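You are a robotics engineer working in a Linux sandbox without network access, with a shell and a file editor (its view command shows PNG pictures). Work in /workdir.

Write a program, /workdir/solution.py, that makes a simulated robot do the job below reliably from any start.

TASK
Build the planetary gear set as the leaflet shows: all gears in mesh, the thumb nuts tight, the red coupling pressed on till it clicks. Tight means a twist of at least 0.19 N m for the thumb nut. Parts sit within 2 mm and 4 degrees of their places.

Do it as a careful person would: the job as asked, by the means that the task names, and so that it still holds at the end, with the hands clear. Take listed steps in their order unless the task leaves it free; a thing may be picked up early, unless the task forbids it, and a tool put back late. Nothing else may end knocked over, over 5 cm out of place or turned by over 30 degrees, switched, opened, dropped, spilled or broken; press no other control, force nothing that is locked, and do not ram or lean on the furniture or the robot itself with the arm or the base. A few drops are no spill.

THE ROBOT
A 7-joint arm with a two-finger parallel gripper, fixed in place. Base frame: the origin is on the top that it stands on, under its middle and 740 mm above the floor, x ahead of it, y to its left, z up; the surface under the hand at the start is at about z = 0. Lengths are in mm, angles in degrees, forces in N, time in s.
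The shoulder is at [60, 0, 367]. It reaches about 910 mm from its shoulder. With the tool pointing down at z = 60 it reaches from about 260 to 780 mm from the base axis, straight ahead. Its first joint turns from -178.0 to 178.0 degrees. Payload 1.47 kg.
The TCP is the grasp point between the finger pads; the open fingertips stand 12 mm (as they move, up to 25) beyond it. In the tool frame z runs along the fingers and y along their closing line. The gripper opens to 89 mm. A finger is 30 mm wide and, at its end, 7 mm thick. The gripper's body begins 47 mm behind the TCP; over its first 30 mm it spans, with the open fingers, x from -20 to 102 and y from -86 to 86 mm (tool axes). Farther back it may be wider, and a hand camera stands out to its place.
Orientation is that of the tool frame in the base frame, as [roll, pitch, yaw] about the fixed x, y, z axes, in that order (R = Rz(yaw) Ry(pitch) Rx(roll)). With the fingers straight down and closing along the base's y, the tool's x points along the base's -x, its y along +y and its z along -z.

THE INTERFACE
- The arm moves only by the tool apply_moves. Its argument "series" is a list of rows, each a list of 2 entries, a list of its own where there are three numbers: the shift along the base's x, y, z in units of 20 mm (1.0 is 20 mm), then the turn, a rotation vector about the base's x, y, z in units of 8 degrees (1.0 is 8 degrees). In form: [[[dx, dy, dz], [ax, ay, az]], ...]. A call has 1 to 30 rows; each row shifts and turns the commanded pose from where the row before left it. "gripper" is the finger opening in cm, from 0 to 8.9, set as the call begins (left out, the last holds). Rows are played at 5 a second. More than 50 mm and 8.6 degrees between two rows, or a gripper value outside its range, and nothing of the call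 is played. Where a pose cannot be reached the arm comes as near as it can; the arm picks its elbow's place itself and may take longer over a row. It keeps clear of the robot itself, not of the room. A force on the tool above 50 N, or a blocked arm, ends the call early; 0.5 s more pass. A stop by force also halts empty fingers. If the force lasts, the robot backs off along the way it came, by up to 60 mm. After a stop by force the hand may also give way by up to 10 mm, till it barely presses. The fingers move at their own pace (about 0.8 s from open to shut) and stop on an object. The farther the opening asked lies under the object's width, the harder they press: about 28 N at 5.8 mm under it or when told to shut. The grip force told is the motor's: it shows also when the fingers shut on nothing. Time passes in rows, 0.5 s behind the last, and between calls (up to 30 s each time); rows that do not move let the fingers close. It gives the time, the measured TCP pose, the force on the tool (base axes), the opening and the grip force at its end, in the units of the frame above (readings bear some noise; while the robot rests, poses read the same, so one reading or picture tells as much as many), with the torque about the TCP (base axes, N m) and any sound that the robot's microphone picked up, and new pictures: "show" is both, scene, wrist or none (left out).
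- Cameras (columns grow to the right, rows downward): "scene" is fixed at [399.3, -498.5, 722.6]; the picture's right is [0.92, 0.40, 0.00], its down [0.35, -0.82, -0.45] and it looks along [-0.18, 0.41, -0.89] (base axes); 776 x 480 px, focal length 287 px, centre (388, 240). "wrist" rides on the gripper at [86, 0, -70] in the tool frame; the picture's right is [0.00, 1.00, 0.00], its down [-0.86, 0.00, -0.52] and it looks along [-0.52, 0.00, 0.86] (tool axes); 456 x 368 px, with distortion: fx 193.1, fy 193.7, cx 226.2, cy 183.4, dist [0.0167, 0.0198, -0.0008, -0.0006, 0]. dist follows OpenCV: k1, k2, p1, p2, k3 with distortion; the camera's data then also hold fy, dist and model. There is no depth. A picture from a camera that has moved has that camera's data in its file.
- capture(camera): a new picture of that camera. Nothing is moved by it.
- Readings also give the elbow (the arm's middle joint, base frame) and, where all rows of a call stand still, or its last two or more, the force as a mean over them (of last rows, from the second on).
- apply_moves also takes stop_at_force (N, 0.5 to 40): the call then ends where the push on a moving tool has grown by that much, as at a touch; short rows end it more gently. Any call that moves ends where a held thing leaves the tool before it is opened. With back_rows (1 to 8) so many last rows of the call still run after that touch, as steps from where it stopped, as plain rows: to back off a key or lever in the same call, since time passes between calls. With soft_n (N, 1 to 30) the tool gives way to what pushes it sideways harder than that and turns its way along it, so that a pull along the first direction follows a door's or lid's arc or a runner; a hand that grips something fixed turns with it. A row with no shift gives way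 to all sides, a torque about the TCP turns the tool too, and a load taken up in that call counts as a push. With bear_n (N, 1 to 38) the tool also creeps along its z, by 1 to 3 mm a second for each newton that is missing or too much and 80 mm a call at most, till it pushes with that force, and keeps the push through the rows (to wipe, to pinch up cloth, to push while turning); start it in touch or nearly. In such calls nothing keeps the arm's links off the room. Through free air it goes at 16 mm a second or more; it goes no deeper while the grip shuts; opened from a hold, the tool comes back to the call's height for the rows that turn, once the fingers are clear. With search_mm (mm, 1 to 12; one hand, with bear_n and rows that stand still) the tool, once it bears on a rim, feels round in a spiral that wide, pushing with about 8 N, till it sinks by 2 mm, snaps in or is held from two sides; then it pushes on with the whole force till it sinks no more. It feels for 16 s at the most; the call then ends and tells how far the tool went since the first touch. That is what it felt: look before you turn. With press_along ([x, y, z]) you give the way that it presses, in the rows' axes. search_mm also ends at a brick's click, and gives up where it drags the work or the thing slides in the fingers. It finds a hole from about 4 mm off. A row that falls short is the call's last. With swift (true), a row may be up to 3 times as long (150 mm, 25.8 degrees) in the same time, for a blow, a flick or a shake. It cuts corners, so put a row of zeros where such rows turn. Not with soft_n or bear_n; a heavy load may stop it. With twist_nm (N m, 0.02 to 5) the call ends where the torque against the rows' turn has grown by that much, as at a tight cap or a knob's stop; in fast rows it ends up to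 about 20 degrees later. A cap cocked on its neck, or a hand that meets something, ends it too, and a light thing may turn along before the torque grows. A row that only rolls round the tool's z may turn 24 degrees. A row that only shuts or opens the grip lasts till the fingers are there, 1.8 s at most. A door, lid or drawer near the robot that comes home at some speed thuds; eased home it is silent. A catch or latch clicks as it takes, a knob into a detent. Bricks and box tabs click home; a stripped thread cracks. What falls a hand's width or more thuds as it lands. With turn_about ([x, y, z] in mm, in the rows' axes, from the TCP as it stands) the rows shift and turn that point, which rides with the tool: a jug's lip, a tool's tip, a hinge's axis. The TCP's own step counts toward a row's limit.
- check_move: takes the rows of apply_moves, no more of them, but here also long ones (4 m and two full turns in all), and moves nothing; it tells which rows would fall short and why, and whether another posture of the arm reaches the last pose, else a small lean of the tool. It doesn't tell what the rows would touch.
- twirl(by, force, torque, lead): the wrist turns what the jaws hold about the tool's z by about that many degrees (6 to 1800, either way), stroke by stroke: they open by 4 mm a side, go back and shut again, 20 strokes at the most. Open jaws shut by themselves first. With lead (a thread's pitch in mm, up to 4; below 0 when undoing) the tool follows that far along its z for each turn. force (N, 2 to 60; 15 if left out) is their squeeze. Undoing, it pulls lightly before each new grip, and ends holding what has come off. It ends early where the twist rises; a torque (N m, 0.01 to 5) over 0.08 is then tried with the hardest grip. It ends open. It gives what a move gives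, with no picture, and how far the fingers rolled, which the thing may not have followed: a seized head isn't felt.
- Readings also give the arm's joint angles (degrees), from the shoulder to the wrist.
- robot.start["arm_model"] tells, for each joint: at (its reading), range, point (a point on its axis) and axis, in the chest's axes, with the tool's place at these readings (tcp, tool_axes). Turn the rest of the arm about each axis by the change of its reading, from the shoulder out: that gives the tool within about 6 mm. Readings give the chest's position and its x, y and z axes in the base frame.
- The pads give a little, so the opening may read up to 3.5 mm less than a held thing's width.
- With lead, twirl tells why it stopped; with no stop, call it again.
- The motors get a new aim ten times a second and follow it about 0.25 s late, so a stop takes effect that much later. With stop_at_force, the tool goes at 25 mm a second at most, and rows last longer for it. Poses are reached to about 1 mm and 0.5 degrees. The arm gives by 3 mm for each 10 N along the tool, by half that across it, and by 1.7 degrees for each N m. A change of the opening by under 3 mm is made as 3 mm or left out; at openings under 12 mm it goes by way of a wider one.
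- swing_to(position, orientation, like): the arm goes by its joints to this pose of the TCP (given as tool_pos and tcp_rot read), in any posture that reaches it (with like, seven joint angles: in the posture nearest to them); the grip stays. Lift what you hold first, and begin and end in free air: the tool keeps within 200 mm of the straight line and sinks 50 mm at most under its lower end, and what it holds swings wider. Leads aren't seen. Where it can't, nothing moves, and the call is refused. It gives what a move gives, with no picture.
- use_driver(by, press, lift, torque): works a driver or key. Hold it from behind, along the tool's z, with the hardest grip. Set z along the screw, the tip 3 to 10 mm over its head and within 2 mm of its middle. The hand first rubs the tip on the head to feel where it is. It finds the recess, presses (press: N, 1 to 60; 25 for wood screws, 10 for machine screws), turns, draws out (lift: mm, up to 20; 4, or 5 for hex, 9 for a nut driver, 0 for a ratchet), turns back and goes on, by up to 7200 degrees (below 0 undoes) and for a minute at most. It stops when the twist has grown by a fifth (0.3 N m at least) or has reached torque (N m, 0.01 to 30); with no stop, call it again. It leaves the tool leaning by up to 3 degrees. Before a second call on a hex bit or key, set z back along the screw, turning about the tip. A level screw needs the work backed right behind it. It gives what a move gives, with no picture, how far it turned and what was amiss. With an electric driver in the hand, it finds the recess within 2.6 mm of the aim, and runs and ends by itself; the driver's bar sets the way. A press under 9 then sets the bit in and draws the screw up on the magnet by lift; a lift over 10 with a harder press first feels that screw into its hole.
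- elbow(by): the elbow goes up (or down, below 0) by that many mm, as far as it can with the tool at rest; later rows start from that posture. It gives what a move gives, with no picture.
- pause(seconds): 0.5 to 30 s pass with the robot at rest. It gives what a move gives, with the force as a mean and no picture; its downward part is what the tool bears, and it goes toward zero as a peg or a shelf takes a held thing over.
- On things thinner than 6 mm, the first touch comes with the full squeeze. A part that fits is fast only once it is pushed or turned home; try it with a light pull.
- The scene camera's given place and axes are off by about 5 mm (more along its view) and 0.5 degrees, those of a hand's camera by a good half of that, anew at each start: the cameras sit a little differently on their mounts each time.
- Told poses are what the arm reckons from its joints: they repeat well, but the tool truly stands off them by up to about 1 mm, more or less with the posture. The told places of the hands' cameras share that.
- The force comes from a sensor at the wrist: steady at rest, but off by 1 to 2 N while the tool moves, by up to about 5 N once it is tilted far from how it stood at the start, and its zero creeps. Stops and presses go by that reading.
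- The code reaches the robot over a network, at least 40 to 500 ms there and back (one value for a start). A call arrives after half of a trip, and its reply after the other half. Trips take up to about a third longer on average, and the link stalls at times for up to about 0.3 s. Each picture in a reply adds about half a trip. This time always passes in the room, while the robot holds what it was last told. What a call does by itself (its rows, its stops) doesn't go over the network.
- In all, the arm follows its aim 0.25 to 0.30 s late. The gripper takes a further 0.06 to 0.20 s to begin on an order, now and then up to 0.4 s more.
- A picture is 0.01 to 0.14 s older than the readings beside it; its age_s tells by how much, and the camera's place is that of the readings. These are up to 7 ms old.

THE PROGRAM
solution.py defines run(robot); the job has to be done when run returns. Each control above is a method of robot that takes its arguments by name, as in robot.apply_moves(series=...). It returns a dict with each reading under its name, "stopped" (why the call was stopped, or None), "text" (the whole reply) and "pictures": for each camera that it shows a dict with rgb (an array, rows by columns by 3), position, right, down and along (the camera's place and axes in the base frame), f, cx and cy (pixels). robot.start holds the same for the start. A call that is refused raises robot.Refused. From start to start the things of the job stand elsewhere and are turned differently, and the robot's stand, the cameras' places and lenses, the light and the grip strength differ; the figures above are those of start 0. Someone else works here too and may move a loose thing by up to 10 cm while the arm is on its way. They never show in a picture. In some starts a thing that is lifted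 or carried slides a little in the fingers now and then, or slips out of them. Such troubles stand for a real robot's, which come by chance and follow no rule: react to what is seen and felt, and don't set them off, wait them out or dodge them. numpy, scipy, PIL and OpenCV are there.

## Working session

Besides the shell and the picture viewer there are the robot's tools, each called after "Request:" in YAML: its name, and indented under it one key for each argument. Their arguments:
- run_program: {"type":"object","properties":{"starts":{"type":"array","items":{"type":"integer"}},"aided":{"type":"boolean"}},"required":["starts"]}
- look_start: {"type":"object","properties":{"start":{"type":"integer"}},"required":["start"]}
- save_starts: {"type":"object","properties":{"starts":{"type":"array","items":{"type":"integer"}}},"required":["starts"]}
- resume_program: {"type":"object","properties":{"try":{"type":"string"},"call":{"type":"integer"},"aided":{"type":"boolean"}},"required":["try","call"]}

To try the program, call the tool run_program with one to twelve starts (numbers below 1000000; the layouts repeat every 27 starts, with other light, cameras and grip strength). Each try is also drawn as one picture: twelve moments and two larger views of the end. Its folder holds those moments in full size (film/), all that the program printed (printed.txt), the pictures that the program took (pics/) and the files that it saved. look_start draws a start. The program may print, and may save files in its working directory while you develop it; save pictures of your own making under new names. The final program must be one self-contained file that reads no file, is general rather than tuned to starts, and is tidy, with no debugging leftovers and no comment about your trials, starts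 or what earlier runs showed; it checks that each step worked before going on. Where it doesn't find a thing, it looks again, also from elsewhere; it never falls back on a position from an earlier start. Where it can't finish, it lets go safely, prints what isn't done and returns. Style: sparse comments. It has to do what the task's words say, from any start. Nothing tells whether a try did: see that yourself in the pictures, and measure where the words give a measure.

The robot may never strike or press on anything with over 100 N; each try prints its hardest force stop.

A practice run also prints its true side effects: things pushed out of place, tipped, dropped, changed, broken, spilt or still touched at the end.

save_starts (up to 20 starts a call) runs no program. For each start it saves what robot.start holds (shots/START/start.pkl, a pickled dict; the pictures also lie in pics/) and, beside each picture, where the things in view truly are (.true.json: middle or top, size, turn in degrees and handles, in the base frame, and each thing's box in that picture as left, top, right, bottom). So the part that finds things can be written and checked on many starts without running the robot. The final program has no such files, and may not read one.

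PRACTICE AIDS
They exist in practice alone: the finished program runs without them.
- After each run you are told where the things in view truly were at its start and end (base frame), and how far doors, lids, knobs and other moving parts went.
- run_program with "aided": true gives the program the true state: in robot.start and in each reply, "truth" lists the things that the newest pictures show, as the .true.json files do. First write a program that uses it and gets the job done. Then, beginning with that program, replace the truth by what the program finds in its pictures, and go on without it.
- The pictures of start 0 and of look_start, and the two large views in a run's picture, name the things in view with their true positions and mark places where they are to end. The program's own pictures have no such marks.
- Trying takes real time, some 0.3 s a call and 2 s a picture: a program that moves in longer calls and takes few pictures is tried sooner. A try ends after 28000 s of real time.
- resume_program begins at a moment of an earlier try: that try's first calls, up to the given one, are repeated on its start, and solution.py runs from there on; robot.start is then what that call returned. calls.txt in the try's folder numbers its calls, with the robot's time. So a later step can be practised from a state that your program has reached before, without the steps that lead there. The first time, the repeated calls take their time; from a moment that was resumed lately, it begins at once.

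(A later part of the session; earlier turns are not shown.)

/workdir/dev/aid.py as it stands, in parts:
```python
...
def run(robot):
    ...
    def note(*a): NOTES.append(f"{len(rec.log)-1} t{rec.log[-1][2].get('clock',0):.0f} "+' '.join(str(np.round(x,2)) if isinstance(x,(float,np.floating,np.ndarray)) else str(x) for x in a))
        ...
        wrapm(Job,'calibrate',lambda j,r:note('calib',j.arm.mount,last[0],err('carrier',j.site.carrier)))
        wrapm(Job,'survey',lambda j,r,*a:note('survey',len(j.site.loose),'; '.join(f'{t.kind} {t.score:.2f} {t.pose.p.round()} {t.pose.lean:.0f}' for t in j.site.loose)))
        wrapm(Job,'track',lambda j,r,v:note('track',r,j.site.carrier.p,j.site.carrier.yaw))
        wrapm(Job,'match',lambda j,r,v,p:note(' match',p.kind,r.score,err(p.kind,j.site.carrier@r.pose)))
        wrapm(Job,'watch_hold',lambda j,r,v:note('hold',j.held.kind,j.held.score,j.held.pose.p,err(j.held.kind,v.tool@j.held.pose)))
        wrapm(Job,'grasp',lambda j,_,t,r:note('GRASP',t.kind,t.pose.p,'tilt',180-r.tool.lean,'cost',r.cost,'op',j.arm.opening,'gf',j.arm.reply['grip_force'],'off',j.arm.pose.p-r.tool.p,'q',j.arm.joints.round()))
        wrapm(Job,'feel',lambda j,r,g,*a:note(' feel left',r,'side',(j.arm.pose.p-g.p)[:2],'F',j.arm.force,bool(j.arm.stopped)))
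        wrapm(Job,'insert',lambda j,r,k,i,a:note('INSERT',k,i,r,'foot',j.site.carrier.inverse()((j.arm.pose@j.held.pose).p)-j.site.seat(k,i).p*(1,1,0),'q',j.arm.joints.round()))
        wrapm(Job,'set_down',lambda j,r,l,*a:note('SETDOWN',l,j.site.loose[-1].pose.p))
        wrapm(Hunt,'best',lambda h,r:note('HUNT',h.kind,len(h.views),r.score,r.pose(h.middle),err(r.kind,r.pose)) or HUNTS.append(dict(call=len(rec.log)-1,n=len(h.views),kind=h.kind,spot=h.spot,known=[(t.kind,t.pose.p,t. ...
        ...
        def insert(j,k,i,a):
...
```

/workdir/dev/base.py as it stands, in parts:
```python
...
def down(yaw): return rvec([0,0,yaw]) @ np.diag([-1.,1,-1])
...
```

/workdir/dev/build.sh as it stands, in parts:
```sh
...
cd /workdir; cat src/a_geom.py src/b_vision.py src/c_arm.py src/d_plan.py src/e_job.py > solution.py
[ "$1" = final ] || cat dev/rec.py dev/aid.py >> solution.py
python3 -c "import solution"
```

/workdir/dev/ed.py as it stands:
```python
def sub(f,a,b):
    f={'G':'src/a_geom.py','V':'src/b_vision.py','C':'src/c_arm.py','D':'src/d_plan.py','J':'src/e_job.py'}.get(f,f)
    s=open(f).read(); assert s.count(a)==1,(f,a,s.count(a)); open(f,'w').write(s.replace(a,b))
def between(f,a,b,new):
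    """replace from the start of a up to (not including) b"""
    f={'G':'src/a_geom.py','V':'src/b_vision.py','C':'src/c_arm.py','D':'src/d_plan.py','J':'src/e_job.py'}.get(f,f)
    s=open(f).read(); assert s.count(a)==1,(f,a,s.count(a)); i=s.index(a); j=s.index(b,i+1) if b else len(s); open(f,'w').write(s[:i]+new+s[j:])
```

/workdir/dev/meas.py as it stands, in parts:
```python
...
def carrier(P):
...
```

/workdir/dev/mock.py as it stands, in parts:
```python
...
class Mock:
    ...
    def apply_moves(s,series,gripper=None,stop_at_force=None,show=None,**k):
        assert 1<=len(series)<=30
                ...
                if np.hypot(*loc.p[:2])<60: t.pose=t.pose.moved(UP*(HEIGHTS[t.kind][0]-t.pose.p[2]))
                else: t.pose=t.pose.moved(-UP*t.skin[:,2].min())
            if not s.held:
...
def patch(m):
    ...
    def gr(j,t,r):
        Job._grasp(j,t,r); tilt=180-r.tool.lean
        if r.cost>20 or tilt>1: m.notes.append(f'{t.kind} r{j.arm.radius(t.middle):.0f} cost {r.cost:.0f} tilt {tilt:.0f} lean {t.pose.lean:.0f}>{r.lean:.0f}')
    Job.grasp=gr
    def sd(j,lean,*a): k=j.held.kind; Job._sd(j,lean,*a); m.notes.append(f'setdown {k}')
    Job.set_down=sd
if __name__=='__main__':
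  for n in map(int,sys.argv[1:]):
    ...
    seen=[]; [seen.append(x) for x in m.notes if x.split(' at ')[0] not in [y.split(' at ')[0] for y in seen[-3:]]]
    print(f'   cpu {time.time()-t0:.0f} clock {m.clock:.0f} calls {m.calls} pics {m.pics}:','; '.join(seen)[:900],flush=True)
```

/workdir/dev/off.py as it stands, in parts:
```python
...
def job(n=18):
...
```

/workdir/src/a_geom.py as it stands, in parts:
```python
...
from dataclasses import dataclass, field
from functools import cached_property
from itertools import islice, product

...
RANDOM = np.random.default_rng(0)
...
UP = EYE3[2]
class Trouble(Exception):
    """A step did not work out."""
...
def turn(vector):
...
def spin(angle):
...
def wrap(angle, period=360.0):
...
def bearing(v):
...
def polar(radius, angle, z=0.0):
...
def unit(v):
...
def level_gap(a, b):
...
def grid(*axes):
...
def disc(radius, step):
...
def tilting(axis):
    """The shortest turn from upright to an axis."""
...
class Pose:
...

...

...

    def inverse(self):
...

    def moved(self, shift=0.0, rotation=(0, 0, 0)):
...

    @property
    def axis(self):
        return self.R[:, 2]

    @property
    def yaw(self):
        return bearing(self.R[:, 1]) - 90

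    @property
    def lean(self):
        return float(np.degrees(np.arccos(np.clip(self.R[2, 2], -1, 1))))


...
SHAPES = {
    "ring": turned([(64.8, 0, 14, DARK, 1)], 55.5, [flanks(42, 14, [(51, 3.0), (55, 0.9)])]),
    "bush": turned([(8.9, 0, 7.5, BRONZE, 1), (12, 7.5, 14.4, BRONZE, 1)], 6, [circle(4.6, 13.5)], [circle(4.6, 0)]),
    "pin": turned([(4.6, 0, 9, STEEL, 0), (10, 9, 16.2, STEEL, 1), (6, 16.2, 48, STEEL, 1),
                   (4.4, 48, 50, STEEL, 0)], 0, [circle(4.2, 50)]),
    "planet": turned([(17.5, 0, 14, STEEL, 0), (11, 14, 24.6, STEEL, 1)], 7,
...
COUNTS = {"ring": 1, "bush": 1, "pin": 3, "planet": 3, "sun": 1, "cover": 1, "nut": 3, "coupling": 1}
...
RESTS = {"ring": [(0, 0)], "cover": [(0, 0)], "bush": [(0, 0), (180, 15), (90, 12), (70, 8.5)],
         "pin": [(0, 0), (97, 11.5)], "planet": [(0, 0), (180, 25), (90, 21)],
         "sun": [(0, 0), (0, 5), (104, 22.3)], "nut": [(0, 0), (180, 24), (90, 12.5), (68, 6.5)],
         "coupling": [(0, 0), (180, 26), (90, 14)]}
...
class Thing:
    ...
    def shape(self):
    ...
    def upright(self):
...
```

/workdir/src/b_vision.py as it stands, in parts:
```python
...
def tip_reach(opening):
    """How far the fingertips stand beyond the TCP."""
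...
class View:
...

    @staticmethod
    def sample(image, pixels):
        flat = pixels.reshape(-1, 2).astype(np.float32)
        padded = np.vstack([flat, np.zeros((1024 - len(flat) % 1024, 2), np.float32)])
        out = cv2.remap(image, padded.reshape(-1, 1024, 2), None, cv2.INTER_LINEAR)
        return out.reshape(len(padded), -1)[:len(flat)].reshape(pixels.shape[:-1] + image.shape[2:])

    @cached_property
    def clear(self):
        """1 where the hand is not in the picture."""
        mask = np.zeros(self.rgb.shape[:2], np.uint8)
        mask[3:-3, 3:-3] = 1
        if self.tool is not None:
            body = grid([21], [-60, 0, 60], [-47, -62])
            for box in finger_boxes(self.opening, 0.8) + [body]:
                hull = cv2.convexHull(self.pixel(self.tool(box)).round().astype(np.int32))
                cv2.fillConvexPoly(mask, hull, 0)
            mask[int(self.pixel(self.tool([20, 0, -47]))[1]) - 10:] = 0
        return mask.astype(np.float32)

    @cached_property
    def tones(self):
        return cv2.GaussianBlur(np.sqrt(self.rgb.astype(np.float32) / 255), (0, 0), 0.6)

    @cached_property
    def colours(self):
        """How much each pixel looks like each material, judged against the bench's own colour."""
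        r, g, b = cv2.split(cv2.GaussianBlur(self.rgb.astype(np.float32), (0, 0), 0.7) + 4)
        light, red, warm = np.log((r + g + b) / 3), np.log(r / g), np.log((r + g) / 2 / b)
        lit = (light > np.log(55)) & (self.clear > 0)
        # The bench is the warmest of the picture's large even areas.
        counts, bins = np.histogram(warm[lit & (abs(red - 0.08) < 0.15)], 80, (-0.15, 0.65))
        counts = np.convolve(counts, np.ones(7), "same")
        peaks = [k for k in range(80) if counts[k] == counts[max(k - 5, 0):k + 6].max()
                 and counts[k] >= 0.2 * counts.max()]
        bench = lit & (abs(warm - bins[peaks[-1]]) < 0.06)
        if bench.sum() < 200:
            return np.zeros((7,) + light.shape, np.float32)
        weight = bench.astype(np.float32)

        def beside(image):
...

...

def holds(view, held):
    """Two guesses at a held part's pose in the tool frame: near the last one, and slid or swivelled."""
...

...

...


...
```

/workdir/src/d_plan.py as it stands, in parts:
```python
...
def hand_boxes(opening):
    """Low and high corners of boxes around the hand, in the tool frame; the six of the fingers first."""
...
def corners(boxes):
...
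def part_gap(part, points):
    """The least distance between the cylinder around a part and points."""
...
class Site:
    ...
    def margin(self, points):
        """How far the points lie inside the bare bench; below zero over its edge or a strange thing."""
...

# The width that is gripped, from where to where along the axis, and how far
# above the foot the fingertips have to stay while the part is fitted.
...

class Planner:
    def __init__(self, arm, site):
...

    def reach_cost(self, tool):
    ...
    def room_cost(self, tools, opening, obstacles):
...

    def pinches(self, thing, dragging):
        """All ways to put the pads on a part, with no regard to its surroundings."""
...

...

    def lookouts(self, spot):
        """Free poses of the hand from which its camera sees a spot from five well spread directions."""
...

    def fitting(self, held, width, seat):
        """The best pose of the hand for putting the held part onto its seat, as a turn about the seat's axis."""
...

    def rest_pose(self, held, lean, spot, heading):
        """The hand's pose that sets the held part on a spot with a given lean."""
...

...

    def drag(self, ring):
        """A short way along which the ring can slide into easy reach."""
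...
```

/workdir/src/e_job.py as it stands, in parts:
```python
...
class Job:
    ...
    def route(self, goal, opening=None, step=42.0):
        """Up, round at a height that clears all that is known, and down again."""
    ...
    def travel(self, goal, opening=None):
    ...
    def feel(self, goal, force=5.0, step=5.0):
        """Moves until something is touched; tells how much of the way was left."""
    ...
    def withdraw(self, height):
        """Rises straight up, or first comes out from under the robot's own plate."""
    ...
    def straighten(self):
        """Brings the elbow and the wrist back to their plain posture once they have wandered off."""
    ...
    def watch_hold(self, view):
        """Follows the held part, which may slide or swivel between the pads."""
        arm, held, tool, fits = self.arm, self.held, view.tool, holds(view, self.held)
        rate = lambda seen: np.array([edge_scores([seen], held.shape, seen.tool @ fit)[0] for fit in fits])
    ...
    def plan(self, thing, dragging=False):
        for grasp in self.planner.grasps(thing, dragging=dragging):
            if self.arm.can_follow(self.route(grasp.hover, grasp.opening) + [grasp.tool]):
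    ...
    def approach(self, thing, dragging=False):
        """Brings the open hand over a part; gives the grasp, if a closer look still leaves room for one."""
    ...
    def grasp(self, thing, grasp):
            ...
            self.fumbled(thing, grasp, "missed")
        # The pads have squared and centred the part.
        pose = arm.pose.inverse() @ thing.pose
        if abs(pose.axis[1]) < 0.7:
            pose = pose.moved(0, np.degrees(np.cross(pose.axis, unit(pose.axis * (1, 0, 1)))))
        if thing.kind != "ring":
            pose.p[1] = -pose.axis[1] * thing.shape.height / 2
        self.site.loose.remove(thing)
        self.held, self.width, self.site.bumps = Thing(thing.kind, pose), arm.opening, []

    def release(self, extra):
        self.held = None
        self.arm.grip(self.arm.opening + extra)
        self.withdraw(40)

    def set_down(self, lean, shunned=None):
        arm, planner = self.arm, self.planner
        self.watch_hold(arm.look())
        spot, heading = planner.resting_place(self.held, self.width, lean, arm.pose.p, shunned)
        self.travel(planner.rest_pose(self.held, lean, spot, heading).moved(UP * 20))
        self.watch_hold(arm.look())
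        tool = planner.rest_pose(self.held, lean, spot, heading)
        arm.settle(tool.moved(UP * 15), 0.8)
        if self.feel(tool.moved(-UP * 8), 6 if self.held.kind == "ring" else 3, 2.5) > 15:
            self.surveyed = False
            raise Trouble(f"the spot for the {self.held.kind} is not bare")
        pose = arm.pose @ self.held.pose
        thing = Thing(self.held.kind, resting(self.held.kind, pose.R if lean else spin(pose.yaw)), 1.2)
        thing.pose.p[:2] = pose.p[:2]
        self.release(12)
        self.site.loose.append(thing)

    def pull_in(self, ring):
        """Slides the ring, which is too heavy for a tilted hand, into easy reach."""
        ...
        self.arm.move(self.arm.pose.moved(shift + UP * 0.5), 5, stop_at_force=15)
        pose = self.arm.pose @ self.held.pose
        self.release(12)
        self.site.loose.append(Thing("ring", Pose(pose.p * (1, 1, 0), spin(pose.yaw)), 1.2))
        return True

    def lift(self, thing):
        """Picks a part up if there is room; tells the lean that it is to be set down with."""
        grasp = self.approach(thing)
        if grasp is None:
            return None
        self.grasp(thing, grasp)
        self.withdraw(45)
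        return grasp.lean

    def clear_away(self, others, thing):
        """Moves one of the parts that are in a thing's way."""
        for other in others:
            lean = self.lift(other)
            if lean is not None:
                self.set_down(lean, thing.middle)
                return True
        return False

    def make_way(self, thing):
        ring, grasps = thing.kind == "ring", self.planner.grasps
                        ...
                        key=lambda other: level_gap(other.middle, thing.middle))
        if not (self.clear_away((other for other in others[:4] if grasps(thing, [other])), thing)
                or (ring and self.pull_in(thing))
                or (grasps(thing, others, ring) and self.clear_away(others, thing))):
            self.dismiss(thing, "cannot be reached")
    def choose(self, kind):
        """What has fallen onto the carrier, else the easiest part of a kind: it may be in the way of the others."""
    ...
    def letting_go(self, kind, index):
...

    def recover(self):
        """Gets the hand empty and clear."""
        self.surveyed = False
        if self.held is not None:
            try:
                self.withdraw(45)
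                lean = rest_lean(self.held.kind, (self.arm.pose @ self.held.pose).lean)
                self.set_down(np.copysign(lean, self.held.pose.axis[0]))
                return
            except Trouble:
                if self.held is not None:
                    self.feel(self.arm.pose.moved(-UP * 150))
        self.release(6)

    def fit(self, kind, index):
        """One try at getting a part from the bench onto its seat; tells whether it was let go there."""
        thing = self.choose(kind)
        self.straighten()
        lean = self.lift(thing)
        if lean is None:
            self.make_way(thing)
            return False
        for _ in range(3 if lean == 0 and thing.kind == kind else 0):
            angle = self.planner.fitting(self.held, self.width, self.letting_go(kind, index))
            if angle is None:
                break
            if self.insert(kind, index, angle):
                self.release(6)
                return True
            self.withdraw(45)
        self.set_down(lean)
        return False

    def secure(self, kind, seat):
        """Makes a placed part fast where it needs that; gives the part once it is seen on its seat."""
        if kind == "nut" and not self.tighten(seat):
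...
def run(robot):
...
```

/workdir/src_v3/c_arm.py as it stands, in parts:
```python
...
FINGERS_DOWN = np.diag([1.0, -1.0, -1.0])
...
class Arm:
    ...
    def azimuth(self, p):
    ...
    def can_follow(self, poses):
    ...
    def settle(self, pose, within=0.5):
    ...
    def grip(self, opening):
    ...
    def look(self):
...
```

```bash
cd /workdir; cp -r src src_v4
cat > dev/e1.py <<'E'
exec(open('dev/ed.py').read())
sub('G','from functools import cached_property\nfrom itertools import islice, product','from functools import cache, cached_property\nfrom itertools import product')
sub('G','"planet": [(0, 0), (180, 25), (90, 21)],','"planet": [(0, 0), (180, 25), (90, 21), (130, 24)],')
sub('G','''    @property
    def skin(self):
        return self.pose(self.shape.skin)''','''    @property
    def skin(self):
        return self.pose(self.shape.skin)

    def settled(self):
        """The part after it has tipped over its lowest point into the nearest rest."""
        lean, foot = min(RESTS[self.kind], key=lambda rest: abs(rest[0] - self.pose.lean))
        pivot = self.skin[self.skin[:, 2].argmin()]
        tipping = turn(polar(lean - self.pose.lean, bearing(self.pose.axis) + 90))
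        pose = Pose(pivot, tipping) @ self.pose.moved(-pivot)
        return Thing(self.kind, Pose(pose.p * (1, 1, 0) + UP * foot, pose.R), 1.2)''')
between('D','# The width that is gripped','class Planner','''# Where a part can be gripped from the sides, best first: the width, and from where to where along its axis.
BARRELS = {"ring": [(15.7, 0, 14)], "bush": [(24, 7.5, 14.4), (18, 0, 7.5)], "pin": [(12, 17, 48), (20, 9, 16.2)],
           "planet": [(22, 14, 24.6), (42, 0, 14)], "sun": [(12, 25, 67.5), (34, 10, 24)], "cover": [(30, 6, 17.6)],
           "nut": [(25, 13, 23.4), (14, 0, 12)], "coupling": [(28, 0, 19.6)]}
# Where it can be gripped by two flat faces: their radius and their heights.
FACES = {"bush": [(9, 0, 15)], "pin": [(4.5, 0, 50)], "planet": [(11, 0, 25), (20, 0, 14)],
         "sun": [(4.5, 0, 69), (16, 10, 24)], "cover": [(45, 0, 6)], "nut": [(7, 0, 24)], "coupling": [(13, 0, 26)]}
# How far above its foot the fingertips have to stay while it is fitted.
CLEAR = {"ring": 0.7, "bush": 8.5, "pin": 33, "planet": 15.4, "sun": 37, "cover": 8.3, "nut": 9, "coupling": 5}
# From what lean it still falls upright.
TIPPING = {"bush": 20, "planet": 25, "cover": 40, "nut": 10, "coupling": 25}
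RING_WALL = 56.8
# The cost of a hold that can slide a part but not lift it.
SLIDING = 1000
TURNS = np.array([spin(angle) for angle in range(0, 360, 10)])


@dataclass
class Hold:
    """A part's attitude in the tool frame, with the places that its foot can have there."""
    width: float
    R: np.ndarray
    feet: np.ndarray
    costs: np.ndarray


@dataclass
class Grasp:
    tool: Pose
    hover: Pose
    held: Pose
    width: float
    opening: float
    cost: float


def hand_bottom(attitude, opening):
    """The height of the hand's lowest point from the TCP, with a margin for its body."""
    heights = corners(hand_boxes(opening)) @ attitude[2]
    return min(heights[:16].min(), heights[16:].min() - 3)


def hand_gaps(boxes, points, feet, most):
    """The distance between boxes and points that are given from a part's foot, for each place of that foot."""
    least = np.full(len(feet), most)
    for low, high in boxes:
        near = points[((points > low - most - feet.max(0)) & (points < high + most - feet.min(0))).all(1)]
        squares = 0
        for k in range(3):
            values, index = np.unique(feet[:, k], return_inverse=True)
            local = (near[:, k] + values[:, None]).astype(np.float32)
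            squares = squares + (np.maximum(np.maximum(low[k] - local, local - high[k]), 0) ** 2)[index]
        least = np.minimum(least, np.sqrt(squares.min(1, initial=most ** 2)))
    return least


def let_down(R, lean):
    """The hand's attitude that gives a lean to a part whose attitude in the tool frame is R."""
    axis = FINGERS_DOWN @ R[:, 2]
    way = int(abs(axis[1]) > 0.7)
    attitude = turn(polar(wrap(lean - np.degrees(np.arctan2(axis[way], axis[2]))), 90 * way + 90)) @ FINGERS_DOWN
    return attitude if lean else turn(np.degrees(np.cross(attitude @ R[:, 2], UP))) @ attitude


def let_go_costs(kind, R, width, feet):
    """For each lean at which a held part can be let go, the cost of that and of what it settles into."""
    leans = {lean: 0.6 * lean + 6 * bool(lean) for lean in range(0, TIPPING.get(kind, 0) + 1, 5)}
    leans.update({lean: 40 + 0.5 * lean for lean, _ in RESTS[kind] if lean})
    leans.update({100: 95} if 90 in leans else {})
    for lean in {*leans, *(-lean for lean in leans)}:
        attitude = let_down(R, lean)
        tilt = Pose(0, -attitude).lean
        if tilt < 66:
            fall = feet @ attitude[2] + (SHAPES[kind].skin @ (attitude @ R)[2]).min() - hand_bottom(attitude, width + 6)
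            yield lean, np.where(fall < (7 if lean or kind in TIPPING else 0),
                                 leans[abs(lean)] + 0.1 * tilt + 0.5 * max(tilt - 45, 0) + 3 * np.maximum(fall, 0), np.inf)


def contacts(kind):
    """Ways to put a part between the pads: width, attitude in the tool frame, middle points of contact and cost."""
    for rank, (width, first, last) in enumerate(BARRELS[kind]):
        for swivel, side in product(range(-180, 180, 5), (RING_WALL, -RING_WALL) if kind == "ring" else (0,)):
            yield width, FINGERS_DOWN @ turn([0, swivel, 0]), grid([0], [side], np.arange(first, last, 0.5)), 8 * rank
    for (radius, first, last), side in product(FACES.get(kind, ()), (90, -90)):
        yield last - first, turn([side, 0, 0]), disc(radius, 2) + UP * (first + last) / 2, 25


@cache
def holds(kind):
    """All holds that bite well enough and from which the part can be set down."""
    found, skin = [], SHAPES[kind].skin
    for width, R, spots, cost in contacts(kind):
        reach, centre = tip_reach(width), spots.mean(0)
        span = np.linalg.norm(spots - centre, axis=1).max()
        xs, depths = np.arange(-60, 61, 2.5), centre[2] - CLEAR[kind] + np.arange(-60, 60) * 1.3
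        feet = grid(xs[abs(xs) < span + 13], [0], reach - depths[(depths > -span) & (depths < 24)]) - R @ centre
        x, _, z = np.moveaxis(spots @ R.T + feet[:, None], -1, 0)
        bitten = (abs(x) < 13.5) & (z < reach + 0.01) & (z > reach - 32)
        bite = np.minimum(bitten.sum(1) / 2, 30)
        x, depth = ((bitten * each).sum(1) / np.maximum(bitten.sum(1), 1) for each in (x, reach - z))
        tips = hand_bottom(R.T, width) - feet @ R[:, 2]
        fits = (R[2, 2] < -0.93) & (tips > CLEAR[kind] - 0.1) & (cost == 0)
        # Held near the pads' edge, the bush gets past the posts.
        aside = 10 * (kind == "bush") * fits
        costs = (cost + 15 * ~fits + 2.5 * np.maximum(12 - bite, 0) - 0.2 * bite + 0.3 * abs(x - aside)
                 + 2 * np.maximum(abs(x) - 10, 0) + 2 * np.maximum(6 - depth, 0) - 0.02 * depth
                 + SLIDING * (kind == "ring") * ((R[2, 2] > -0.999) | (bite < 10.5)))
        costs += np.min([each for _, each in let_go_costs(kind, R, width, feet)] + [np.inf + 0 * costs], 0)
        good = np.isfinite(costs) & (bite >= 5) & (depth > 2)
        if good.any() and kind != "ring":
            good[good] = hand_gaps(hand_boxes(width + 1.6), skin @ R.T, feet[good], 1.0) > 0.5
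        if good.any():
            found.append(Hold(width, R, feet[good], costs[good]))
    return found


''')
between('D','    def pinches(self','    def lookouts','''    def attitudes(self, thing):
        """The holds on a part with the hand's attitudes for them and their least costs, cheapest first."""
        axis = thing.pose.axis
        frames = tilting(axis) @ spin(bearing(axis) if thing.lying else self.arm.azimuth(thing.middle)) @ TURNS
        options = []
        for hold in holds(thing.kind):
            hands = frames @ hold.R.T
            tilts, slants = np.degrees(np.arccos(np.clip(-hands[:, 2, 2], -1, 1))), abs(hands[:, 2, 1])
            steady = (hands * self.arm.pose.R).sum((1, 2)) > 2.989
            costs = 0.25 * tilts + 4 * (tilts > 2) + 40 * slants - 4 * steady
            options += [(costs[k] + hold.costs.min(), costs[k], hold, hands[k]) for k in np.flatnonzero(tilts < 63)]
        return sorted(options, key=lambda option: option[0])

    def grasps(self, thing, without=(), count=6, bound=SLIDING / 2):
        """The best few grasps that are in reach and clear of everything else."""
        obstacles, foot, found = self.site.obstacles([thing, *without], thing.middle), thing.pose.p, []
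        close = obstacles[(level_gap(obstacles, thing.middle) < thing.shape.radius + 45) & (obstacles[:, 2] < 100)]
        top = max(thing.skin[:, 2].max(), close[:, 2].max(initial=0) * thing.stray)
        for least, cost, hold, R in self.attitudes(thing):
            if least > bound:
                break
            costs = hold.costs + cost + self.reach_cost(Pose(foot - R @ hold.feet[hold.costs.argmin()], R))
            good = (costs < bound) & (foot[2] - hold.feet @ R[2] + hand_bottom(R, hold.width) > 0.5)
            if not good.any():
                continue
            fingers = np.vstack([hand_boxes(hold.width + extra)[:4] for extra in (0, 4)])
            gaps = hand_gaps(fingers, (close - foot) @ R, hold.feet[good], 5.0)
            best = np.argmin(costs[good] - 3 * gaps + 1e6 * (gaps < 1))
            if gaps[best] < 1:
                continue
            held = Pose(hold.feet[good][best], hold.R)
            tool = Pose(foot - R @ held.p, R)
            back = -tool.axis * max(top + 14 - tool([0, 0, 25])[2], 30) / -tool.axis[2]
            path = [tool.moved(back * share) for share in (0, 0.25, 0.5, 1)]
            path += [path[3].moved(UP * z) for z in (30, 60) if self.arm.radius(tool.p) < 330]
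            cost, extra = min((self.room_cost(path, hold.width + extra, obstacles) + cost, extra)
                              for extra, cost in ((14, 0), (7, 8), (4, 25)))
            cost += costs[good][best]
            if cost < bound and np.isfinite(self.reach_cost(path[3])):
                found.append(Grasp(tool, path[3], held, hold.width, hold.width + extra, cost))
                found = sorted(found, key=lambda grasp: grasp.cost)[:count]
                bound = found[-1].cost if len(found) == count else bound
        return found

''')
between('D','    def rest_pose','    def drag','''    @staticmethod
    def rest_pose(held, width, lean, spot, heading):
        """The hand's pose that sets the held part on a spot with a given lean."""
        tool = Pose(np.zeros(3), spin(heading) @ let_down(held.pose.R, lean))
        part = Thing(held.kind, tool @ held.pose)
        return tool.moved((spot - part.middle) * (1, 1, 0) - UP * min(part.skin[:, 2].min(), hand_bottom(tool.R, width)))

    def resting_place(self, held, width, shunned, reachable):
        """The lean, a bare spot away from a shunned one, and the hand's heading for setting a part down."""
        arm, obstacles, centre = self.arm, self.site.obstacles(), self.site.carrier.p
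        spots = np.vstack([polar(radius, arm.azimuth(centre) + np.arange(-45, 46, 3.0)) for radius in range(310, 660, 20)])
        spots += arm.shoulder * (1, 1, 0)
        low = obstacles[obstacles[:, 2] < 70][::3]
        room = np.minimum(self.site.margin(spots), [level_gap(low, spot).min() for spot in spots])
        costs = 0.03 * level_gap(spots, centre) + 0.02 * level_gap(spots, arm.pose.p)
        costs += 60 * (level_gap(spots, arm.pose.p) < 50)
        if shunned is not None:
            costs += np.maximum(250 - level_gap(spots, shunned), 0)
        leans = sorted(let_go_costs(held.kind, held.pose.R, width, held.pose.p[None]), key=lambda option: option[1][0])
        best, place, tries = np.inf, None, 0
        for lean, (extra,) in leans:
            # A part that does not end upright has to lie so that the next grasp can raise it.
            lying = abs(lean) > 60
            spare = room - max(held.shape.radius, held.shape.height / 2 * lying)
            options = [(extra + costs[k] + 0.8 * max(45 - spare[k], 0), k, roll)
                       for k in np.flatnonzero(spare > 10) for roll in range(-135, 136, 27)]
            for cost, k, roll in sorted(options, key=lambda option: option[0] + 60 * lying * RANDOM.random()):
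                if cost >= best or (place and tries > 40):
                    continue
                option = (lean, spots[k], arm.azimuth(spots[k]) + roll)
                tool = self.rest_pose(held, width, *option)
                cost += self.reach_cost(tool)
                cost += self.room_cost([tool], width + 12, obstacles) if cost < best else 0
                if cost < best and lying:
                    tries += 1
                    again = self.grasps(Thing(held.kind, tool @ held.pose).settled(), count=1, bound=min(best - cost, 250))
                    cost += again[0].cost if again else 250
                if cost < best and reachable(tool):
                    best, place = cost, option
        if place is None:
            raise Trouble(f"there is no free spot for the {held.kind}")
        return place

''')
sub('V','def holds(view, held):','def hold_fits(view, held):')
sub('J','holds(view, self.held)','hold_fits(view, self.held)')
E
python3 dev/e1.py; cat > dev/t8.py <<'E'
exec(open('dev/off.py').read())
for k in COUNTS:
    t0=time.time(); H=holds(k); print('==',k,len(H),sum(len(h.feet) for h in H),round(time.time()-t0,1))
    for w in sorted({h.width for h in H}):
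        print('  w',w,' '.join(f"{np.degrees(np.arctan2(h.R[0,2],-h.R[2,2])):.0f}:{h.costs.min():.0f}" if abs(h.R[1,2])<.5 else f'face:{h.costs.min():.0f}' for h in H if h.width==w and (abs(h.R[1,2])>.5 or round(np.degrees(np.arctan2(h.R[0,2],-h.R[2,2])))%10==0))[:330])
    h=min(H,key=lambda h:h.costs.min()); print('  best foot',h.feet[h.costs.argmin()],'tips',h.feet[h.costs.argmin()][2]-tip_reach(h.width))
E
python3 dev/t8.py
```

```text
== ring 42 1424 0.2
  w 15.7 -30:1019 -30:1019 -20:1007 -20:1007 -10:1001 -10:1001 0:-3 0:-3 10:1001 10:1001 20:1007 20:1007 30:1019 30:1019 40:1024 40:1024 50:1028 50:1028 60:1032 60:1032
  best foot [ 0.   56.8  25.69] tips 0.6999999999999993
== bush 111 9133 0.8
  w 15 face:111 face:111
  w 18 -180:171 -170:176 -160:180 -150:181 -140:187 -130:155 -120:148 -110:138 -100:132 100:132 110:138 120:148 130:155 140:167 150:170 160:180 170:176
  w 24 -180:161 -170:166 -160:169 -150:172 -140:139 -130:124 -120:115 -110:113 -100:105 -90:103 -80:102 -70:101 -60:59 -50:45 -40:40 -30:30 -20:28 -10:27 0:20 10:27 20:28 30:30 40:32 50:36 60:42 70:53 80:59 90:103 100:105 110:106 120:110 130:116 140:120 150:126 160:136 170:166
  best foot [10.    0.   33.42] tips 8.5
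== pin 121 11867 0.5
  w 12 -130:110 -120:106 -110:103 -100:98 -90:99 -80:105 -70:110 -60:112 -50:22 -40:14 -30:13 -20:2 -10:-1 0:-3 10:-1 20:2 30:13 40:14 50:17 60:23 70:110 80:105 90:99 100:98 110:103 120:106 130:110 140:111 150:116
  w 20 -130:127 -120:125 -110:122 -100:121 -90:122 -80:124 -70:126 -60:127 -50:129 -40:54 -30:36 -20:35 -10:34 0:33 10:34 20:35 30:36 40:38 50:42 60:48 70:126 80:124 90:122 100:121 110:122 120:125 130:127 140:128 150:133 160:139
  w 50 face:133 face:133
  best foot [ 0.    0.   57.92] tips 33.0
== planet 115 16978 0.9
  w 14 face:126 face:126
  w 22 -90:116 -80:117 -70:57 -60:54 -50:49 -40:37 -30:33 -20:21 -10:15 0:7 10:15 20:21 30:33 40:37 50:40 60:45 70:57 80:62 90:68
  w 25 face:119 face:119
  w 42 -180:132 -170:131 -160:128 -150:127 -140:121 -130:111 -120:108 -110:107 -100:106 -90:105 -80:106 -70:107 -60:45 -50:40 -40:36 -30:26 -20:25 -10:23 0:20 10:23 20:25 30:26 40:28 50:33 60:39 70:46 80:53 90:64 100:106 110:107 120:108 130:109 140:112 150:118 160:128 170:129
  best foot [ 0.    0.   40.36] tips 15.399999999999999
== sun 129 20605 0.6
  w 12 -140:110 -130:108 -120:104 -110:102 -100:102 -90:103 -80:104 -70:107 -60:28 -50:16 -40:13 -30:12 -20:-3 -10:-4 0:-6 10:-4 20:-3 30:12 40:13 50:16 60:22 70:107 80:104 90:103 100:102 110:102 120:104 130:108 140:110 150:127
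  w 14 face:133 face:133
  w 34 -150:168 -140:116 -130:115 -120:114 -110:112 -100:112 -90:113 -80:114 -70:115 -60:116 -50:122 -40:27 -30:23 -20:29 -10:38 0:37 10:38 20:29 30:23 40:24 50:28 60:34 70:115 80:114 90:113 100:112 110:112 120:114 130:115 140:116 150:117 160:123 170:132
  w 69 face:138 face:138
  best foot [ 0.    0.   61.92] tips 37.0
== cover 39 2671 0.8
  w 6 face:71 face:71
  w 30 -90:66 -80:60 -70:54 -60:49 -50:44 -40:38 -30:27 -20:21 -10:15 0:7 10:15 20:21 30:27 40:33 50:36 60:41 70:54 80:60 90:66
  best foot [ 0.    0.   32.97] tips 8.300000000000004
== nut 119 12508 0.7
  w 14 -180:151 -170:155 -160:159 -150:160 -140:161 -130:130 -120:128 -110:120 -100:116 -90:115 -80:119 -70:112 70:112 80:111 90:115 100:116 110:120 120:128 130:130 140:138 150:140 160:144 170:155
  w 24 face:117 face:117
  w 25 -180:148 -170:153 -160:156 -150:158 -140:128 -130:115 -120:105 -110:103 -100:94 -90:93 -80:92 -70:91 -60:91 -50:35 -40:23 -30:19 -20:6 -10:3 0:1 10:3 20:6 30:19 40:20 50:24 60:30 70:42 80:92 90:93 100:94 110:95 120:101 130:107 140:111 150:116 160:126 170:153
  best foot [ 0.    0.   33.89] tips 9.0
== coupling 74 17330 0.4
  w 26 face:119 face:119
  w 28 -180:141 -170:142 -160:143 -150:144 -140:117 -130:109 -120:99 -110:98 -100:97 -90:96 -80:97 -70:73 -60:35 -50:30 -40:25 -30:15 -20:2 -10:-1 0:-3 10:-1 20:2 30:15 40:17 50:21 60:27 70:36 80:43 90:51 100:97 110:98 120:99 130:100 140:104 150:111 160:120 170:142
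  best foot [ 0.    0.   29.77] tips 5.0
```

```bash
cd /workdir; cat > dev/e2.py <<'E'
exec(open('dev/ed.py').read())
sub('J','''        for grasp in self.planner.grasps(thing, dragging=dragging):''','''        for grasp in self.planner.grasps(thing, bound=SLIDING * (0.5 + dragging)):''')
between('J','        # The pads have squared and centred','    def pull_in','''        # The pads have squared and centred the part.
        pose, planned = arm.pose.inverse() @ thing.pose, grasp.held
        if abs(pose.axis[1]) < 0.7:
            pose = pose.moved(0, np.degrees(np.cross(pose.axis, unit(pose.axis * (1, 0, 1)))))
        if thing.kind != "ring":
            pose.p[1] = planned.p[1]
        self.site.loose.remove(thing)
        self.held, self.width, self.site.bumps = Thing(thing.kind, pose), arm.opening, []

    def release(self, extra):
        self.held = None
        self.arm.grip(self.arm.opening + extra)
        self.withdraw(40)

    def set_down(self, shunned=None):
        """Puts the held part on the bench, as near to upright as its hold allows."""
        arm, planner = self.arm, self.planner
        self.straighten()
        self.watch_hold(arm.look())
        place = planner.resting_place(self.held, self.width, shunned, lambda tool: arm.can_follow(self.route(tool)))
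        self.travel(planner.rest_pose(self.held, self.width, *place).moved(UP * 20))
        self.watch_hold(arm.look())
        tool = planner.rest_pose(self.held, self.width, *place)
        arm.settle(tool.moved(UP * 15), 0.8)
        if self.feel(tool.moved(-UP * 8), 6 if self.held.kind == "ring" else 3, 2.5) > 15:
            self.site.bumps.append((arm.pose @ self.held.pose)(self.held.shape.skin[::20]) * (1, 1, 0))
            raise Trouble(f"the spot for the {self.held.kind} is not bare")
        thing = Thing(self.held.kind, arm.pose @ self.held.pose).settled()
        self.release(12)
        self.site.loose.append(thing)

''')
sub('J','''        pose = self.arm.pose @ self.held.pose
        self.release(12)
        self.site.loose.append(Thing("ring", Pose(pose.p * (1, 1, 0), spin(pose.yaw)), 1.2))
''','''        ring = Thing("ring", self.arm.pose @ self.held.pose).settled()
        self.release(12)
        self.site.loose.append(ring)
''')
between('J','    def lift(self','    def make_way','''    def lift(self, thing):
        """Picks a part up if there is room for that."""
        grasp = self.approach(thing)
        if grasp is not None:
            self.grasp(thing, grasp)
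            self.withdraw(45)
        return grasp is not None

    def clear_away(self, others, thing):
        """Moves one of the parts that are in a thing's way."""
        for other in others:
            if self.lift(other):
                self.set_down(thing.middle)
                return True
        return False

''')
sub('J','grasps(thing, [other])), thing)','grasps(thing, [other], 1)), thing)')
sub('J','grasps(thing, others, ring) and','grasps(thing, others, 1, SLIDING * (0.5 + ring)) and')
between('J','    def recover(self','    def secure','''    def recover(self):
        """Gets the hand empty and clear."""
        self.surveyed = False
        for _ in range(2):
            try:
                if self.held is not None:
                    self.withdraw(45)
                    return self.set_down()
            except Trouble as trouble:
                print(trouble)
        if self.held is not None:
            self.lost.append(Thing(self.held.kind, self.arm.pose @ self.held.pose))
            self.held = None
            self.feel(self.arm.pose.moved(-UP * 150))
        return self.release(6)

    def fit(self, kind, index):
        """One try at getting a part from the bench onto its seat; tells whether it was let go there."""
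        thing = self.choose(kind)
        self.straighten()
        if not self.lift(thing):
            self.make_way(thing)
            return False
        for _ in range(3 * (thing.kind == kind)):
            angle = self.planner.fitting(self.held, self.width, self.letting_go(kind, index))
            if angle is None:
                break
            if self.insert(kind, index, angle):
                self.release(6)
                return True
            self.withdraw(45)
        self.set_down()
        return False

''')
sub('dev/mock.py',"lean {t.pose.lean:.0f}>{r.lean:.0f}')","lean {t.pose.lean:.0f}')")
sub('dev/mock.py',"def sd(j,lean,*a): k=j.held.kind; Job._sd(j,lean,*a); m.notes.append(f'setdown {k}')","def sd(j,*a): k=j.held.kind; Job._sd(j,*a); m.notes.append(f'setdown {k} {j.site.loose[-1].pose.lean:.0f}')")
sub('dev/mock.py',"else: t.pose=t.pose.moved(-UP*t.skin[:,2].min())","else: t.pose=t.settled().pose")
sub('dev/aid.py',"lambda j,r,l,*a:note('SETDOWN',l,j.site.loose[-1].pose.p)","lambda j,r,*a:note('SETDOWN',j.site.loose[-1].pose.lean,j.site.loose[-1].pose.p)")
E
python3 dev/e2.py; (python3 dev/mock.py 0 1 2 3 5 6 7 8 9 10 11 12 13 > dev/m1.txt 2>&1 &  python3 dev/mock.py 14 15 16 17 18 19 20 21 22 24 25 26 > dev/m2.txt 2>&1; wait); cat dev/m1.txt dev/m2.txt | grep -v "is built" | cut -c1-520
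```

```text
== 0 14
   cpu 37 clock 887 calls 555 pics 68: planet r749 cost 23 tilt 15 lean 0; sun r777 cost 4 tilt 20 lean 0; cover r151 cost 34 tilt 20 lean 0
== 1 14
   cpu 27 clock 896 calls 551 pics 68: pin r780 cost 15 tilt 20 lean 0; planet r769 cost 28 tilt 20 lean 0; nut r705 cost 4 tilt 5 lean 0; coupling r172 cost 22 tilt 20 lean 0
== 2 14
   cpu 31 clock 940 calls 585 pics 74: planet r115 cost 42 tilt 35 lean 0; setdown planet 0; sun r195 cost 2 tilt 20 lean 0; coupling r797 cost 24 tilt 30 lean 0; setdown coupling 0
== 3 14
   cpu 30 clock 912 calls 566 pics 71: sun r220 cost -0 tilt 15 lean 0; cover r789 cost 35 tilt 30 lean 0; setdown cover 0; coupling r769 cost 10 tilt 20 lean 0
== 5 14
   cpu 32 clock 918 calls 570 pics 71: bush r114 cost 40 tilt 35 lean 0; setdown bush 0; pin r715 cost 2 tilt 5 lean 0; planet r770 cost 28 tilt 20 lean 0; sun r728 cost -2 tilt 10 lean 0; cover r219 cost 20 tilt 15 lean 0
== 6 14
   cpu 20 clock 910 calls 566 pics 71: planet r222 cost 20 tilt 15 lean 0; cover r792 cost 36 tilt 30 lean 0; setdown cover 0
== 7 14
   cpu 18 clock 957 calls 591 pics 75: ring r778 cost 1018 tilt 20 lean 0; pin r221 cost 5 tilt 10 lean 0; planet r141 cost 40 tilt 25 lean 0; setdown planet 0; cover r726 cost 24 tilt 10 lean 0; setdown cover 0
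== 8 14
   cpu 25 clock 925 calls 572 pics 72: ring r775 cost 1017 tilt 20 lean 0; pin r209 cost 6 tilt 15 lean 0; planet r125 cost 42 tilt 35 lean 0; setdown planet 0; nut r233 cost 5 tilt 10 lean 0; nut r212 cost 8 tilt 15 lean 0
== 9 14
   cpu 18 clock 889 calls 555 pics 68: pin r195 cost 7 tilt 20 lean 0; cover r762 cost 26 tilt 20 lean 0
== 10 14
   cpu 38 clock 998 calls 607 pics 80: bush r106 cost 40 tilt 35 lean 0; setdown bush 0; pin r777 cost 13 tilt 20 lean 0; planet r767 cost 27 tilt 20 lean 0; sun r629 cost 100 tilt 1 lean 104; setdown sun 104; sun r330 cost 49 tilt 59 lean 104; setdown sun 0; cover r263 cost 18 tilt 10 lean 0; nut r805 cost 30 tilt 35 lean 0; setdown nut 0
== 11 14
   cpu 29 clock 919 calls 562 pics 71: pin r721 cost 2 tilt 10 lean 0; pin r743 cost 5 tilt 15 lean 0; sun r782 cost 7 tilt 20 lean 0; cover r198 cost 31 tilt 20 lean 0; setdown cover 0
== 12 14
   cpu 24 clock 919 calls 570 pics 71: bush r154 cost 36 tilt 25 lean 0; setdown bush 0; planet r755 cost 26 tilt 20 lean 0; nut r722 cost 63 tilt 10 lean 0; nut r766 cost 13 tilt 20 lean 0
== 13 14
   cpu 26 clock 937 calls 582 pics 74: bush r223 cost 29 tilt 10 lean 0; setdown bush 0; pin r766 cost 33 tilt 40 lean 0; setdown pin 0; sun r771 cost 2 tilt 20 lean 0
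== 14 14
   cpu 52 clock 914 calls 562 pics 71: planet r147 cost 50 tilt 25 lean 0; setdown planet 0; nut r212 cost 8 tilt 10 lean 0; nut r162 cost 17 tilt 20 lean 0; coupling r771 cost 11 tilt 20 lean 0
== 15 14
   cpu 33 clock 912 calls 570 pics 71: pin r188 cost 8 tilt 20 lean 0; coupling r809 cost 27 tilt 35 lean 0; setdown coupling 0
== 16 14
   cpu 26 clock 912 calls 562 pics 71: pin r227 cost 3 tilt 10 lean 0; sun r186 cost 2 tilt 20 lean 0; cover r821 cost 46 tilt 35 lean 0; setdown cover 0
== 17 14
   cpu 36 clock 919 calls 566 pics 71: bush r258 cost 23 tilt 0 lean 0; pin r196 cost 10 tilt 20 lean 0; pin r194 cost 7 tilt 20 lean 0; planet r190 cost 27 tilt 20 lean 0; cover r810 cost 41 tilt 35 lean 0; setdown cover 0
== 18 14
   cpu 19 clock 890 calls 555 pics 68: sun r712 cost -3 tilt 5 lean 0; nut r749 cost 10 tilt 15 lean 0
== 19 14
   cpu 19 clock 914 calls 562 pics 71: pin r234 cost 1 tilt 10 lean 0; pin r195 cost 7 tilt 20 lean 0; sun r214 cost -0 tilt 15 lean 0; cover r783 cost 35 tilt 30 lean 0; setdown cover 0
== 20 14
   cpu 23 clock 935 calls 582 pics 74: bush r262 cost 20 tilt 0 lean 0; pin r100 cost 41 tilt 40 lean 0; setdown pin 0; sun r191 cost 2 tilt 20 lean 0; cover r788 cost 35 tilt 30 lean 0; setdown cover 0
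== 21 14
   cpu 21 clock 936 calls 585 pics 74: cover r807 cost 39 tilt 35 lean 0; setdown cover 0; nut r216 cost 10 tilt 10 lean 0; nut r208 cost 8 tilt 15 lean 0; coupling r805 cost 26 tilt 35 lean 0; setdown coupling 0
== 22 14
   cpu 22 clock 939 calls 578 pics 74: bush r768 cost 35 tilt 20 lean 0; setdown bush 0; pin r330 cost 51 tilt 57 lean 97; pin hits planet at [ 226. -269.   31.]; setdown pin 0; sun r225 cost -0 tilt 15 lean 0; nut r219 cost 6 tilt 10 lean 0
== 24 14
   cpu 21 clock 914 calls 562 pics 71: pin r228 cost 5 tilt 10 lean 0; planet r217 cost 20 tilt 15 lean 0; cover r831 cost 51 tilt 45 lean 0; setdown cover 0; coupling r733 cost 3 tilt 10 lean 0
== 25 14
   cpu 25 clock 940 calls 577 pics 74: planet r194 cost 27 tilt 20 lean 0; sun r223 cost -0 tilt 15 lean 0; cover r794 cost 75 tilt 35 lean 0; setdown cover 0; coupling r793 cost 23 tilt 30 lean 0; setdown coupling 0
== 26 14
   cpu 32 clock 947 calls 585 pics 74: pin r718 cost 2 tilt 5 lean 0; sun r733 cost -0 tilt 10 lean 0; nut r735 cost 43 tilt 40 lean 0; setdown nut 0; coupling r187 cost 30 tilt 25 lean 0; setdown coupling 0
```

```bash
cd /workdir; cat > dev/mock2.py <<'E'
"""mock with every part in a random rest"""
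exec(open('dev/mock.py').read().split("if __name__")[0])
import collections
for n in map(int,sys.argv[1:]):
    t0=time.time(); m=Mock(n%27); patch(m); rng=np.random.default_rng(n); chain=collections.defaultdict(list)
    for t in m.things:
        if t.kind in('ring','cover'): continue
        for _ in range(200):
            lean,foot=[r for r in RESTS[t.kind] if r[0]][rng.integers(sum(r[0]>0 for r in RESTS[t.kind]))]
            p=Pose(UP*foot,spin(rng.uniform(0,360))@turn([0,lean,0])); mid=t.middle+(m.car.p-t.middle)*rng.uniform(0,0.6)+polar(rng.uniform(0,40),rng.uniform(0,360))
            new=Thing(t.kind,p.moved((mid-Thing(t.kind,p).middle)*(1,1,0)))
            others=np.vstack([o.skin for o in m.things if o is not t]+[m.car(SHAPES['carrier'].skin),m.stand,m.leafpts])
            if part_gap(new,others)>1: t.pose=new.pose; break
    g0=Job.grasp
    def gr(j,t,r): g0(j,t,r); chain[id(m.held[0])].append(f'{t.pose.lean:.0f}' if chain[id(m.held[0])] else f'{t.kind}@{j.arm.radius(t.middle):.0f}:{t.pose.lean:.0f}')
    Job.grasp=gr
    print('==',n); run(m)
    print(f'   cpu {time.time()-t0:.0f} clock {m.clock:.0f}',' '.join('>'.join(c) for c in chain.values()),'|',sorted({x.split(' at ')[0] for x in m.notes if 'hits' in x or 'ram' in x or 'reach' in x}),flush=True)
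E
(timeout 560 python3 dev/mock2.py 0 1 2 3 > dev/m1.txt 2>&1 &  timeout 560 python3 dev/mock2.py 5 6 7 8 > dev/m2.txt 2>&1; wait); cat dev/m1.txt dev/m2.txt | cut -c1-620
```

```text
== 0
The gear set is built.
   cpu 75 clock 1387 ring@277:0 bush@357:90>0 pin@401:97>97>0 pin@510:97>97>0 pin@514:97>97>0 planet@553:180>130>90>0 planet@566:90>0 planet@697:130>90>0 sun@681:104>0 cover@151:0 nut@460:68>0 nut@571:90>68 nut@587:90>0 coupling@361:180>90>0 | ['hand hits stand', 'pin hits carrier']
== 1
The gear set is built.
   cpu 47 clock 1360 ring@188:0 bush@582:70>0 pin@392:97>97>0 pin@343:97>0 pin@730:97>97>0 planet@590:180>130>90>0 planet@612:90>0 planet@627:90>0 sun@678:104>104>0 cover@292:0 nut@587:68>0 nut@626:90>0 nut@676:90>0 coupling@189:180>90>0 | ['hand hits stand']
== 2
The gear set is built.
   cpu 103 clock 1489 ring@649:0 bush@567:90>70>0 pin@451:97>97>0 pin@374:97>0 pin@539:97>97>0 planet@315:130>90>0 planet@301:90>0 planet@267:130>90>0 sun@276:104>104>0 cover@700:0 nut@414:68>0 nut@495:90>90>0 nut@328:180>180>180>90>0 coupling@587:90>90>0 | ['hand hits stand', 'pin hits carrier']
== 5
Stopped: the nut could not be fitted. Not done: nut, coupling
   cpu 382 clock 1664 ring@289:0 bush@283:90>0 pin@429:97>97>0 pin@554:97>97>0 pin@676:97>97>0 planet@436:180>90>0 planet@559:130>90>0 planet@721:90>0 sun@568:104>104>0 cover@219:0 nut@528:68>0 nut@565:180>180>180>180>180>180>180>180>180>180>180>180>180>180>180>180>180>180>180>180>180>180>180>180>180 nut@602:68>0 | ['hand hits stand']
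```

```bash
cd /workdir; python3 - <<'E'
exec(open('dev/ed.py').read())
sub('D','leans.update({lean: 40 + 0.5 * lean for lean, _ in RESTS[kind] if lean})','leans.update({lean: max(40 + 0.5 * lean, 1.3 * lean - 32) for lean, _ in RESTS[kind] if lean})')
E
cat > dev/t9.py <<'E'
exec(open('dev/off.py').read())
j=job(18); j.site.carrier=Pose(np.array([450.,-400,0]))
for k in COUNTS:
  for lean,foot in RESTS[k]:
    if not lean: continue
    out=[]
    for r,h in((330,0),(450,90),(560,180),(620,180)):
        t=Thing(k,Pose(np.array([60.+r,0,foot]),spin(h)@turn([0,lean,0]))); t0=time.time()
        g=j.planner.grasps(t,count=1)[0]
        l=min(let_go_costs(k,g.held.R,g.width,g.held.p[None]),key=lambda o:o[1][0])
        tool=j.planner.rest_pose(Thing(k,g.held),g.width,l[0],np.zeros(3),0); fall=(tool@g.held)(SHAPES[k].skin)[:,2].min()
        out.append(f"c{g.cost:.0f} w{g.width} t{180-g.tool.lean:.0f}>{l[0]} t{180-tool.lean:.0f} f{fall:.0f} {time.time()-t0:.1f}s")
    print(k,lean,' | '.join(out))
E
python3 dev/t9.py
```

```text
bush 180 c167 w18 t15>100 t65 f0 0.8s | c167 w18 t15>100 t65 f0 0.2s | c167 w18 t15>100 t65 f0 0.2s | c167 w18 t60>-100 t20 f0 0.2s
bush 90 c63 w24 t30>0 t60 f1 0.0s | c73 w24 t15>15 t60 f-0 0.0s | c61 w24 t60>0 t30 f2 0.0s | c61 w24 t60>0 t30 f2 0.0s
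bush 70 c46 w24 t20>0 t50 f0 0.0s | c56 w24 t10>0 t60 f-0 0.0s | c48 w24 t60>0 t10 f-0 0.0s | c48 w24 t60>0 t10 f-0 0.0s
pin 97 c57 w12 t32>0 t65 f-0 0.4s | c61 w12 t57>0 t40 f-0 0.0s | c42 w12 t62>0 t35 f-0 0.0s | c42 w12 t62>0 t35 f-0 0.0s
planet 180 c128 w42 t35>90 t55 f0 0.9s | c126 w42 t55>-90 t35 f0 0.1s | c126 w42 t55>-90 t35 f0 0.1s | c126 w42 t55>-90 t35 f0 0.1s
planet 90 c48 w42 t35>0 t55 f1 0.0s | c62 w42 t35>0 t55 f1 0.0s | c49 w42 t60>0 t30 f2 0.0s | c49 w42 t60>0 t30 f2 0.0s
planet 130 c109 w42 t0>90 t40 f0 0.0s | c114 w42 t0>90 t40 f0 0.0s | c111 w42 t0>-90 t40 f0 0.0s | c111 w42 t0>-90 t40 f0 0.0s
sun 104 c113 w12 t1>104 t1 f0 0.6s | c55 w12 t59>0 t45 f-0 0.0s | c36 w12 t59>0 t45 f-0 0.0s | c36 w12 t59>0 t45 f-0 0.0s
nut 180 c152 w14 t30>90 t60 f-0 1.1s | c145 w14 t55>-100 t25 f-0 0.2s | c145 w14 t55>-100 t25 f-0 0.2s | c145 w14 t55>-100 t25 f-0 0.2s
nut 90 c42 w25 t35>0 t55 f-0 0.0s | c56 w25 t30>0 t60 f0 0.0s | c39 w25 t55>0 t35 f-0 0.0s | c39 w25 t55>0 t35 f-0 0.0s
nut 68 c31 w25 t23>0 t45 f-0 0.0s | c42 w25 t23>0 t45 f-0 0.0s | c24 w25 t58>0 t10 f-0 0.0s | c24 w25 t58>0 t10 f-0 0.0s
coupling 180 c121 w28 t35>90 t55 f0 0.5s | c119 w28 t60>-90 t30 f0 0.1s | c119 w28 t60>-90 t30 f0 0.1s | c119 w28 t60>-90 t30 f0 0.1s
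coupling 90 c40 w28 t35>0 t55 f-0 0.0s | c54 w28 t35>0 t55 f-0 0.0s | c39 w28 t60>0 t30 f1 0.0s | c39 w28 t60>0 t30 f1 0.0s
```

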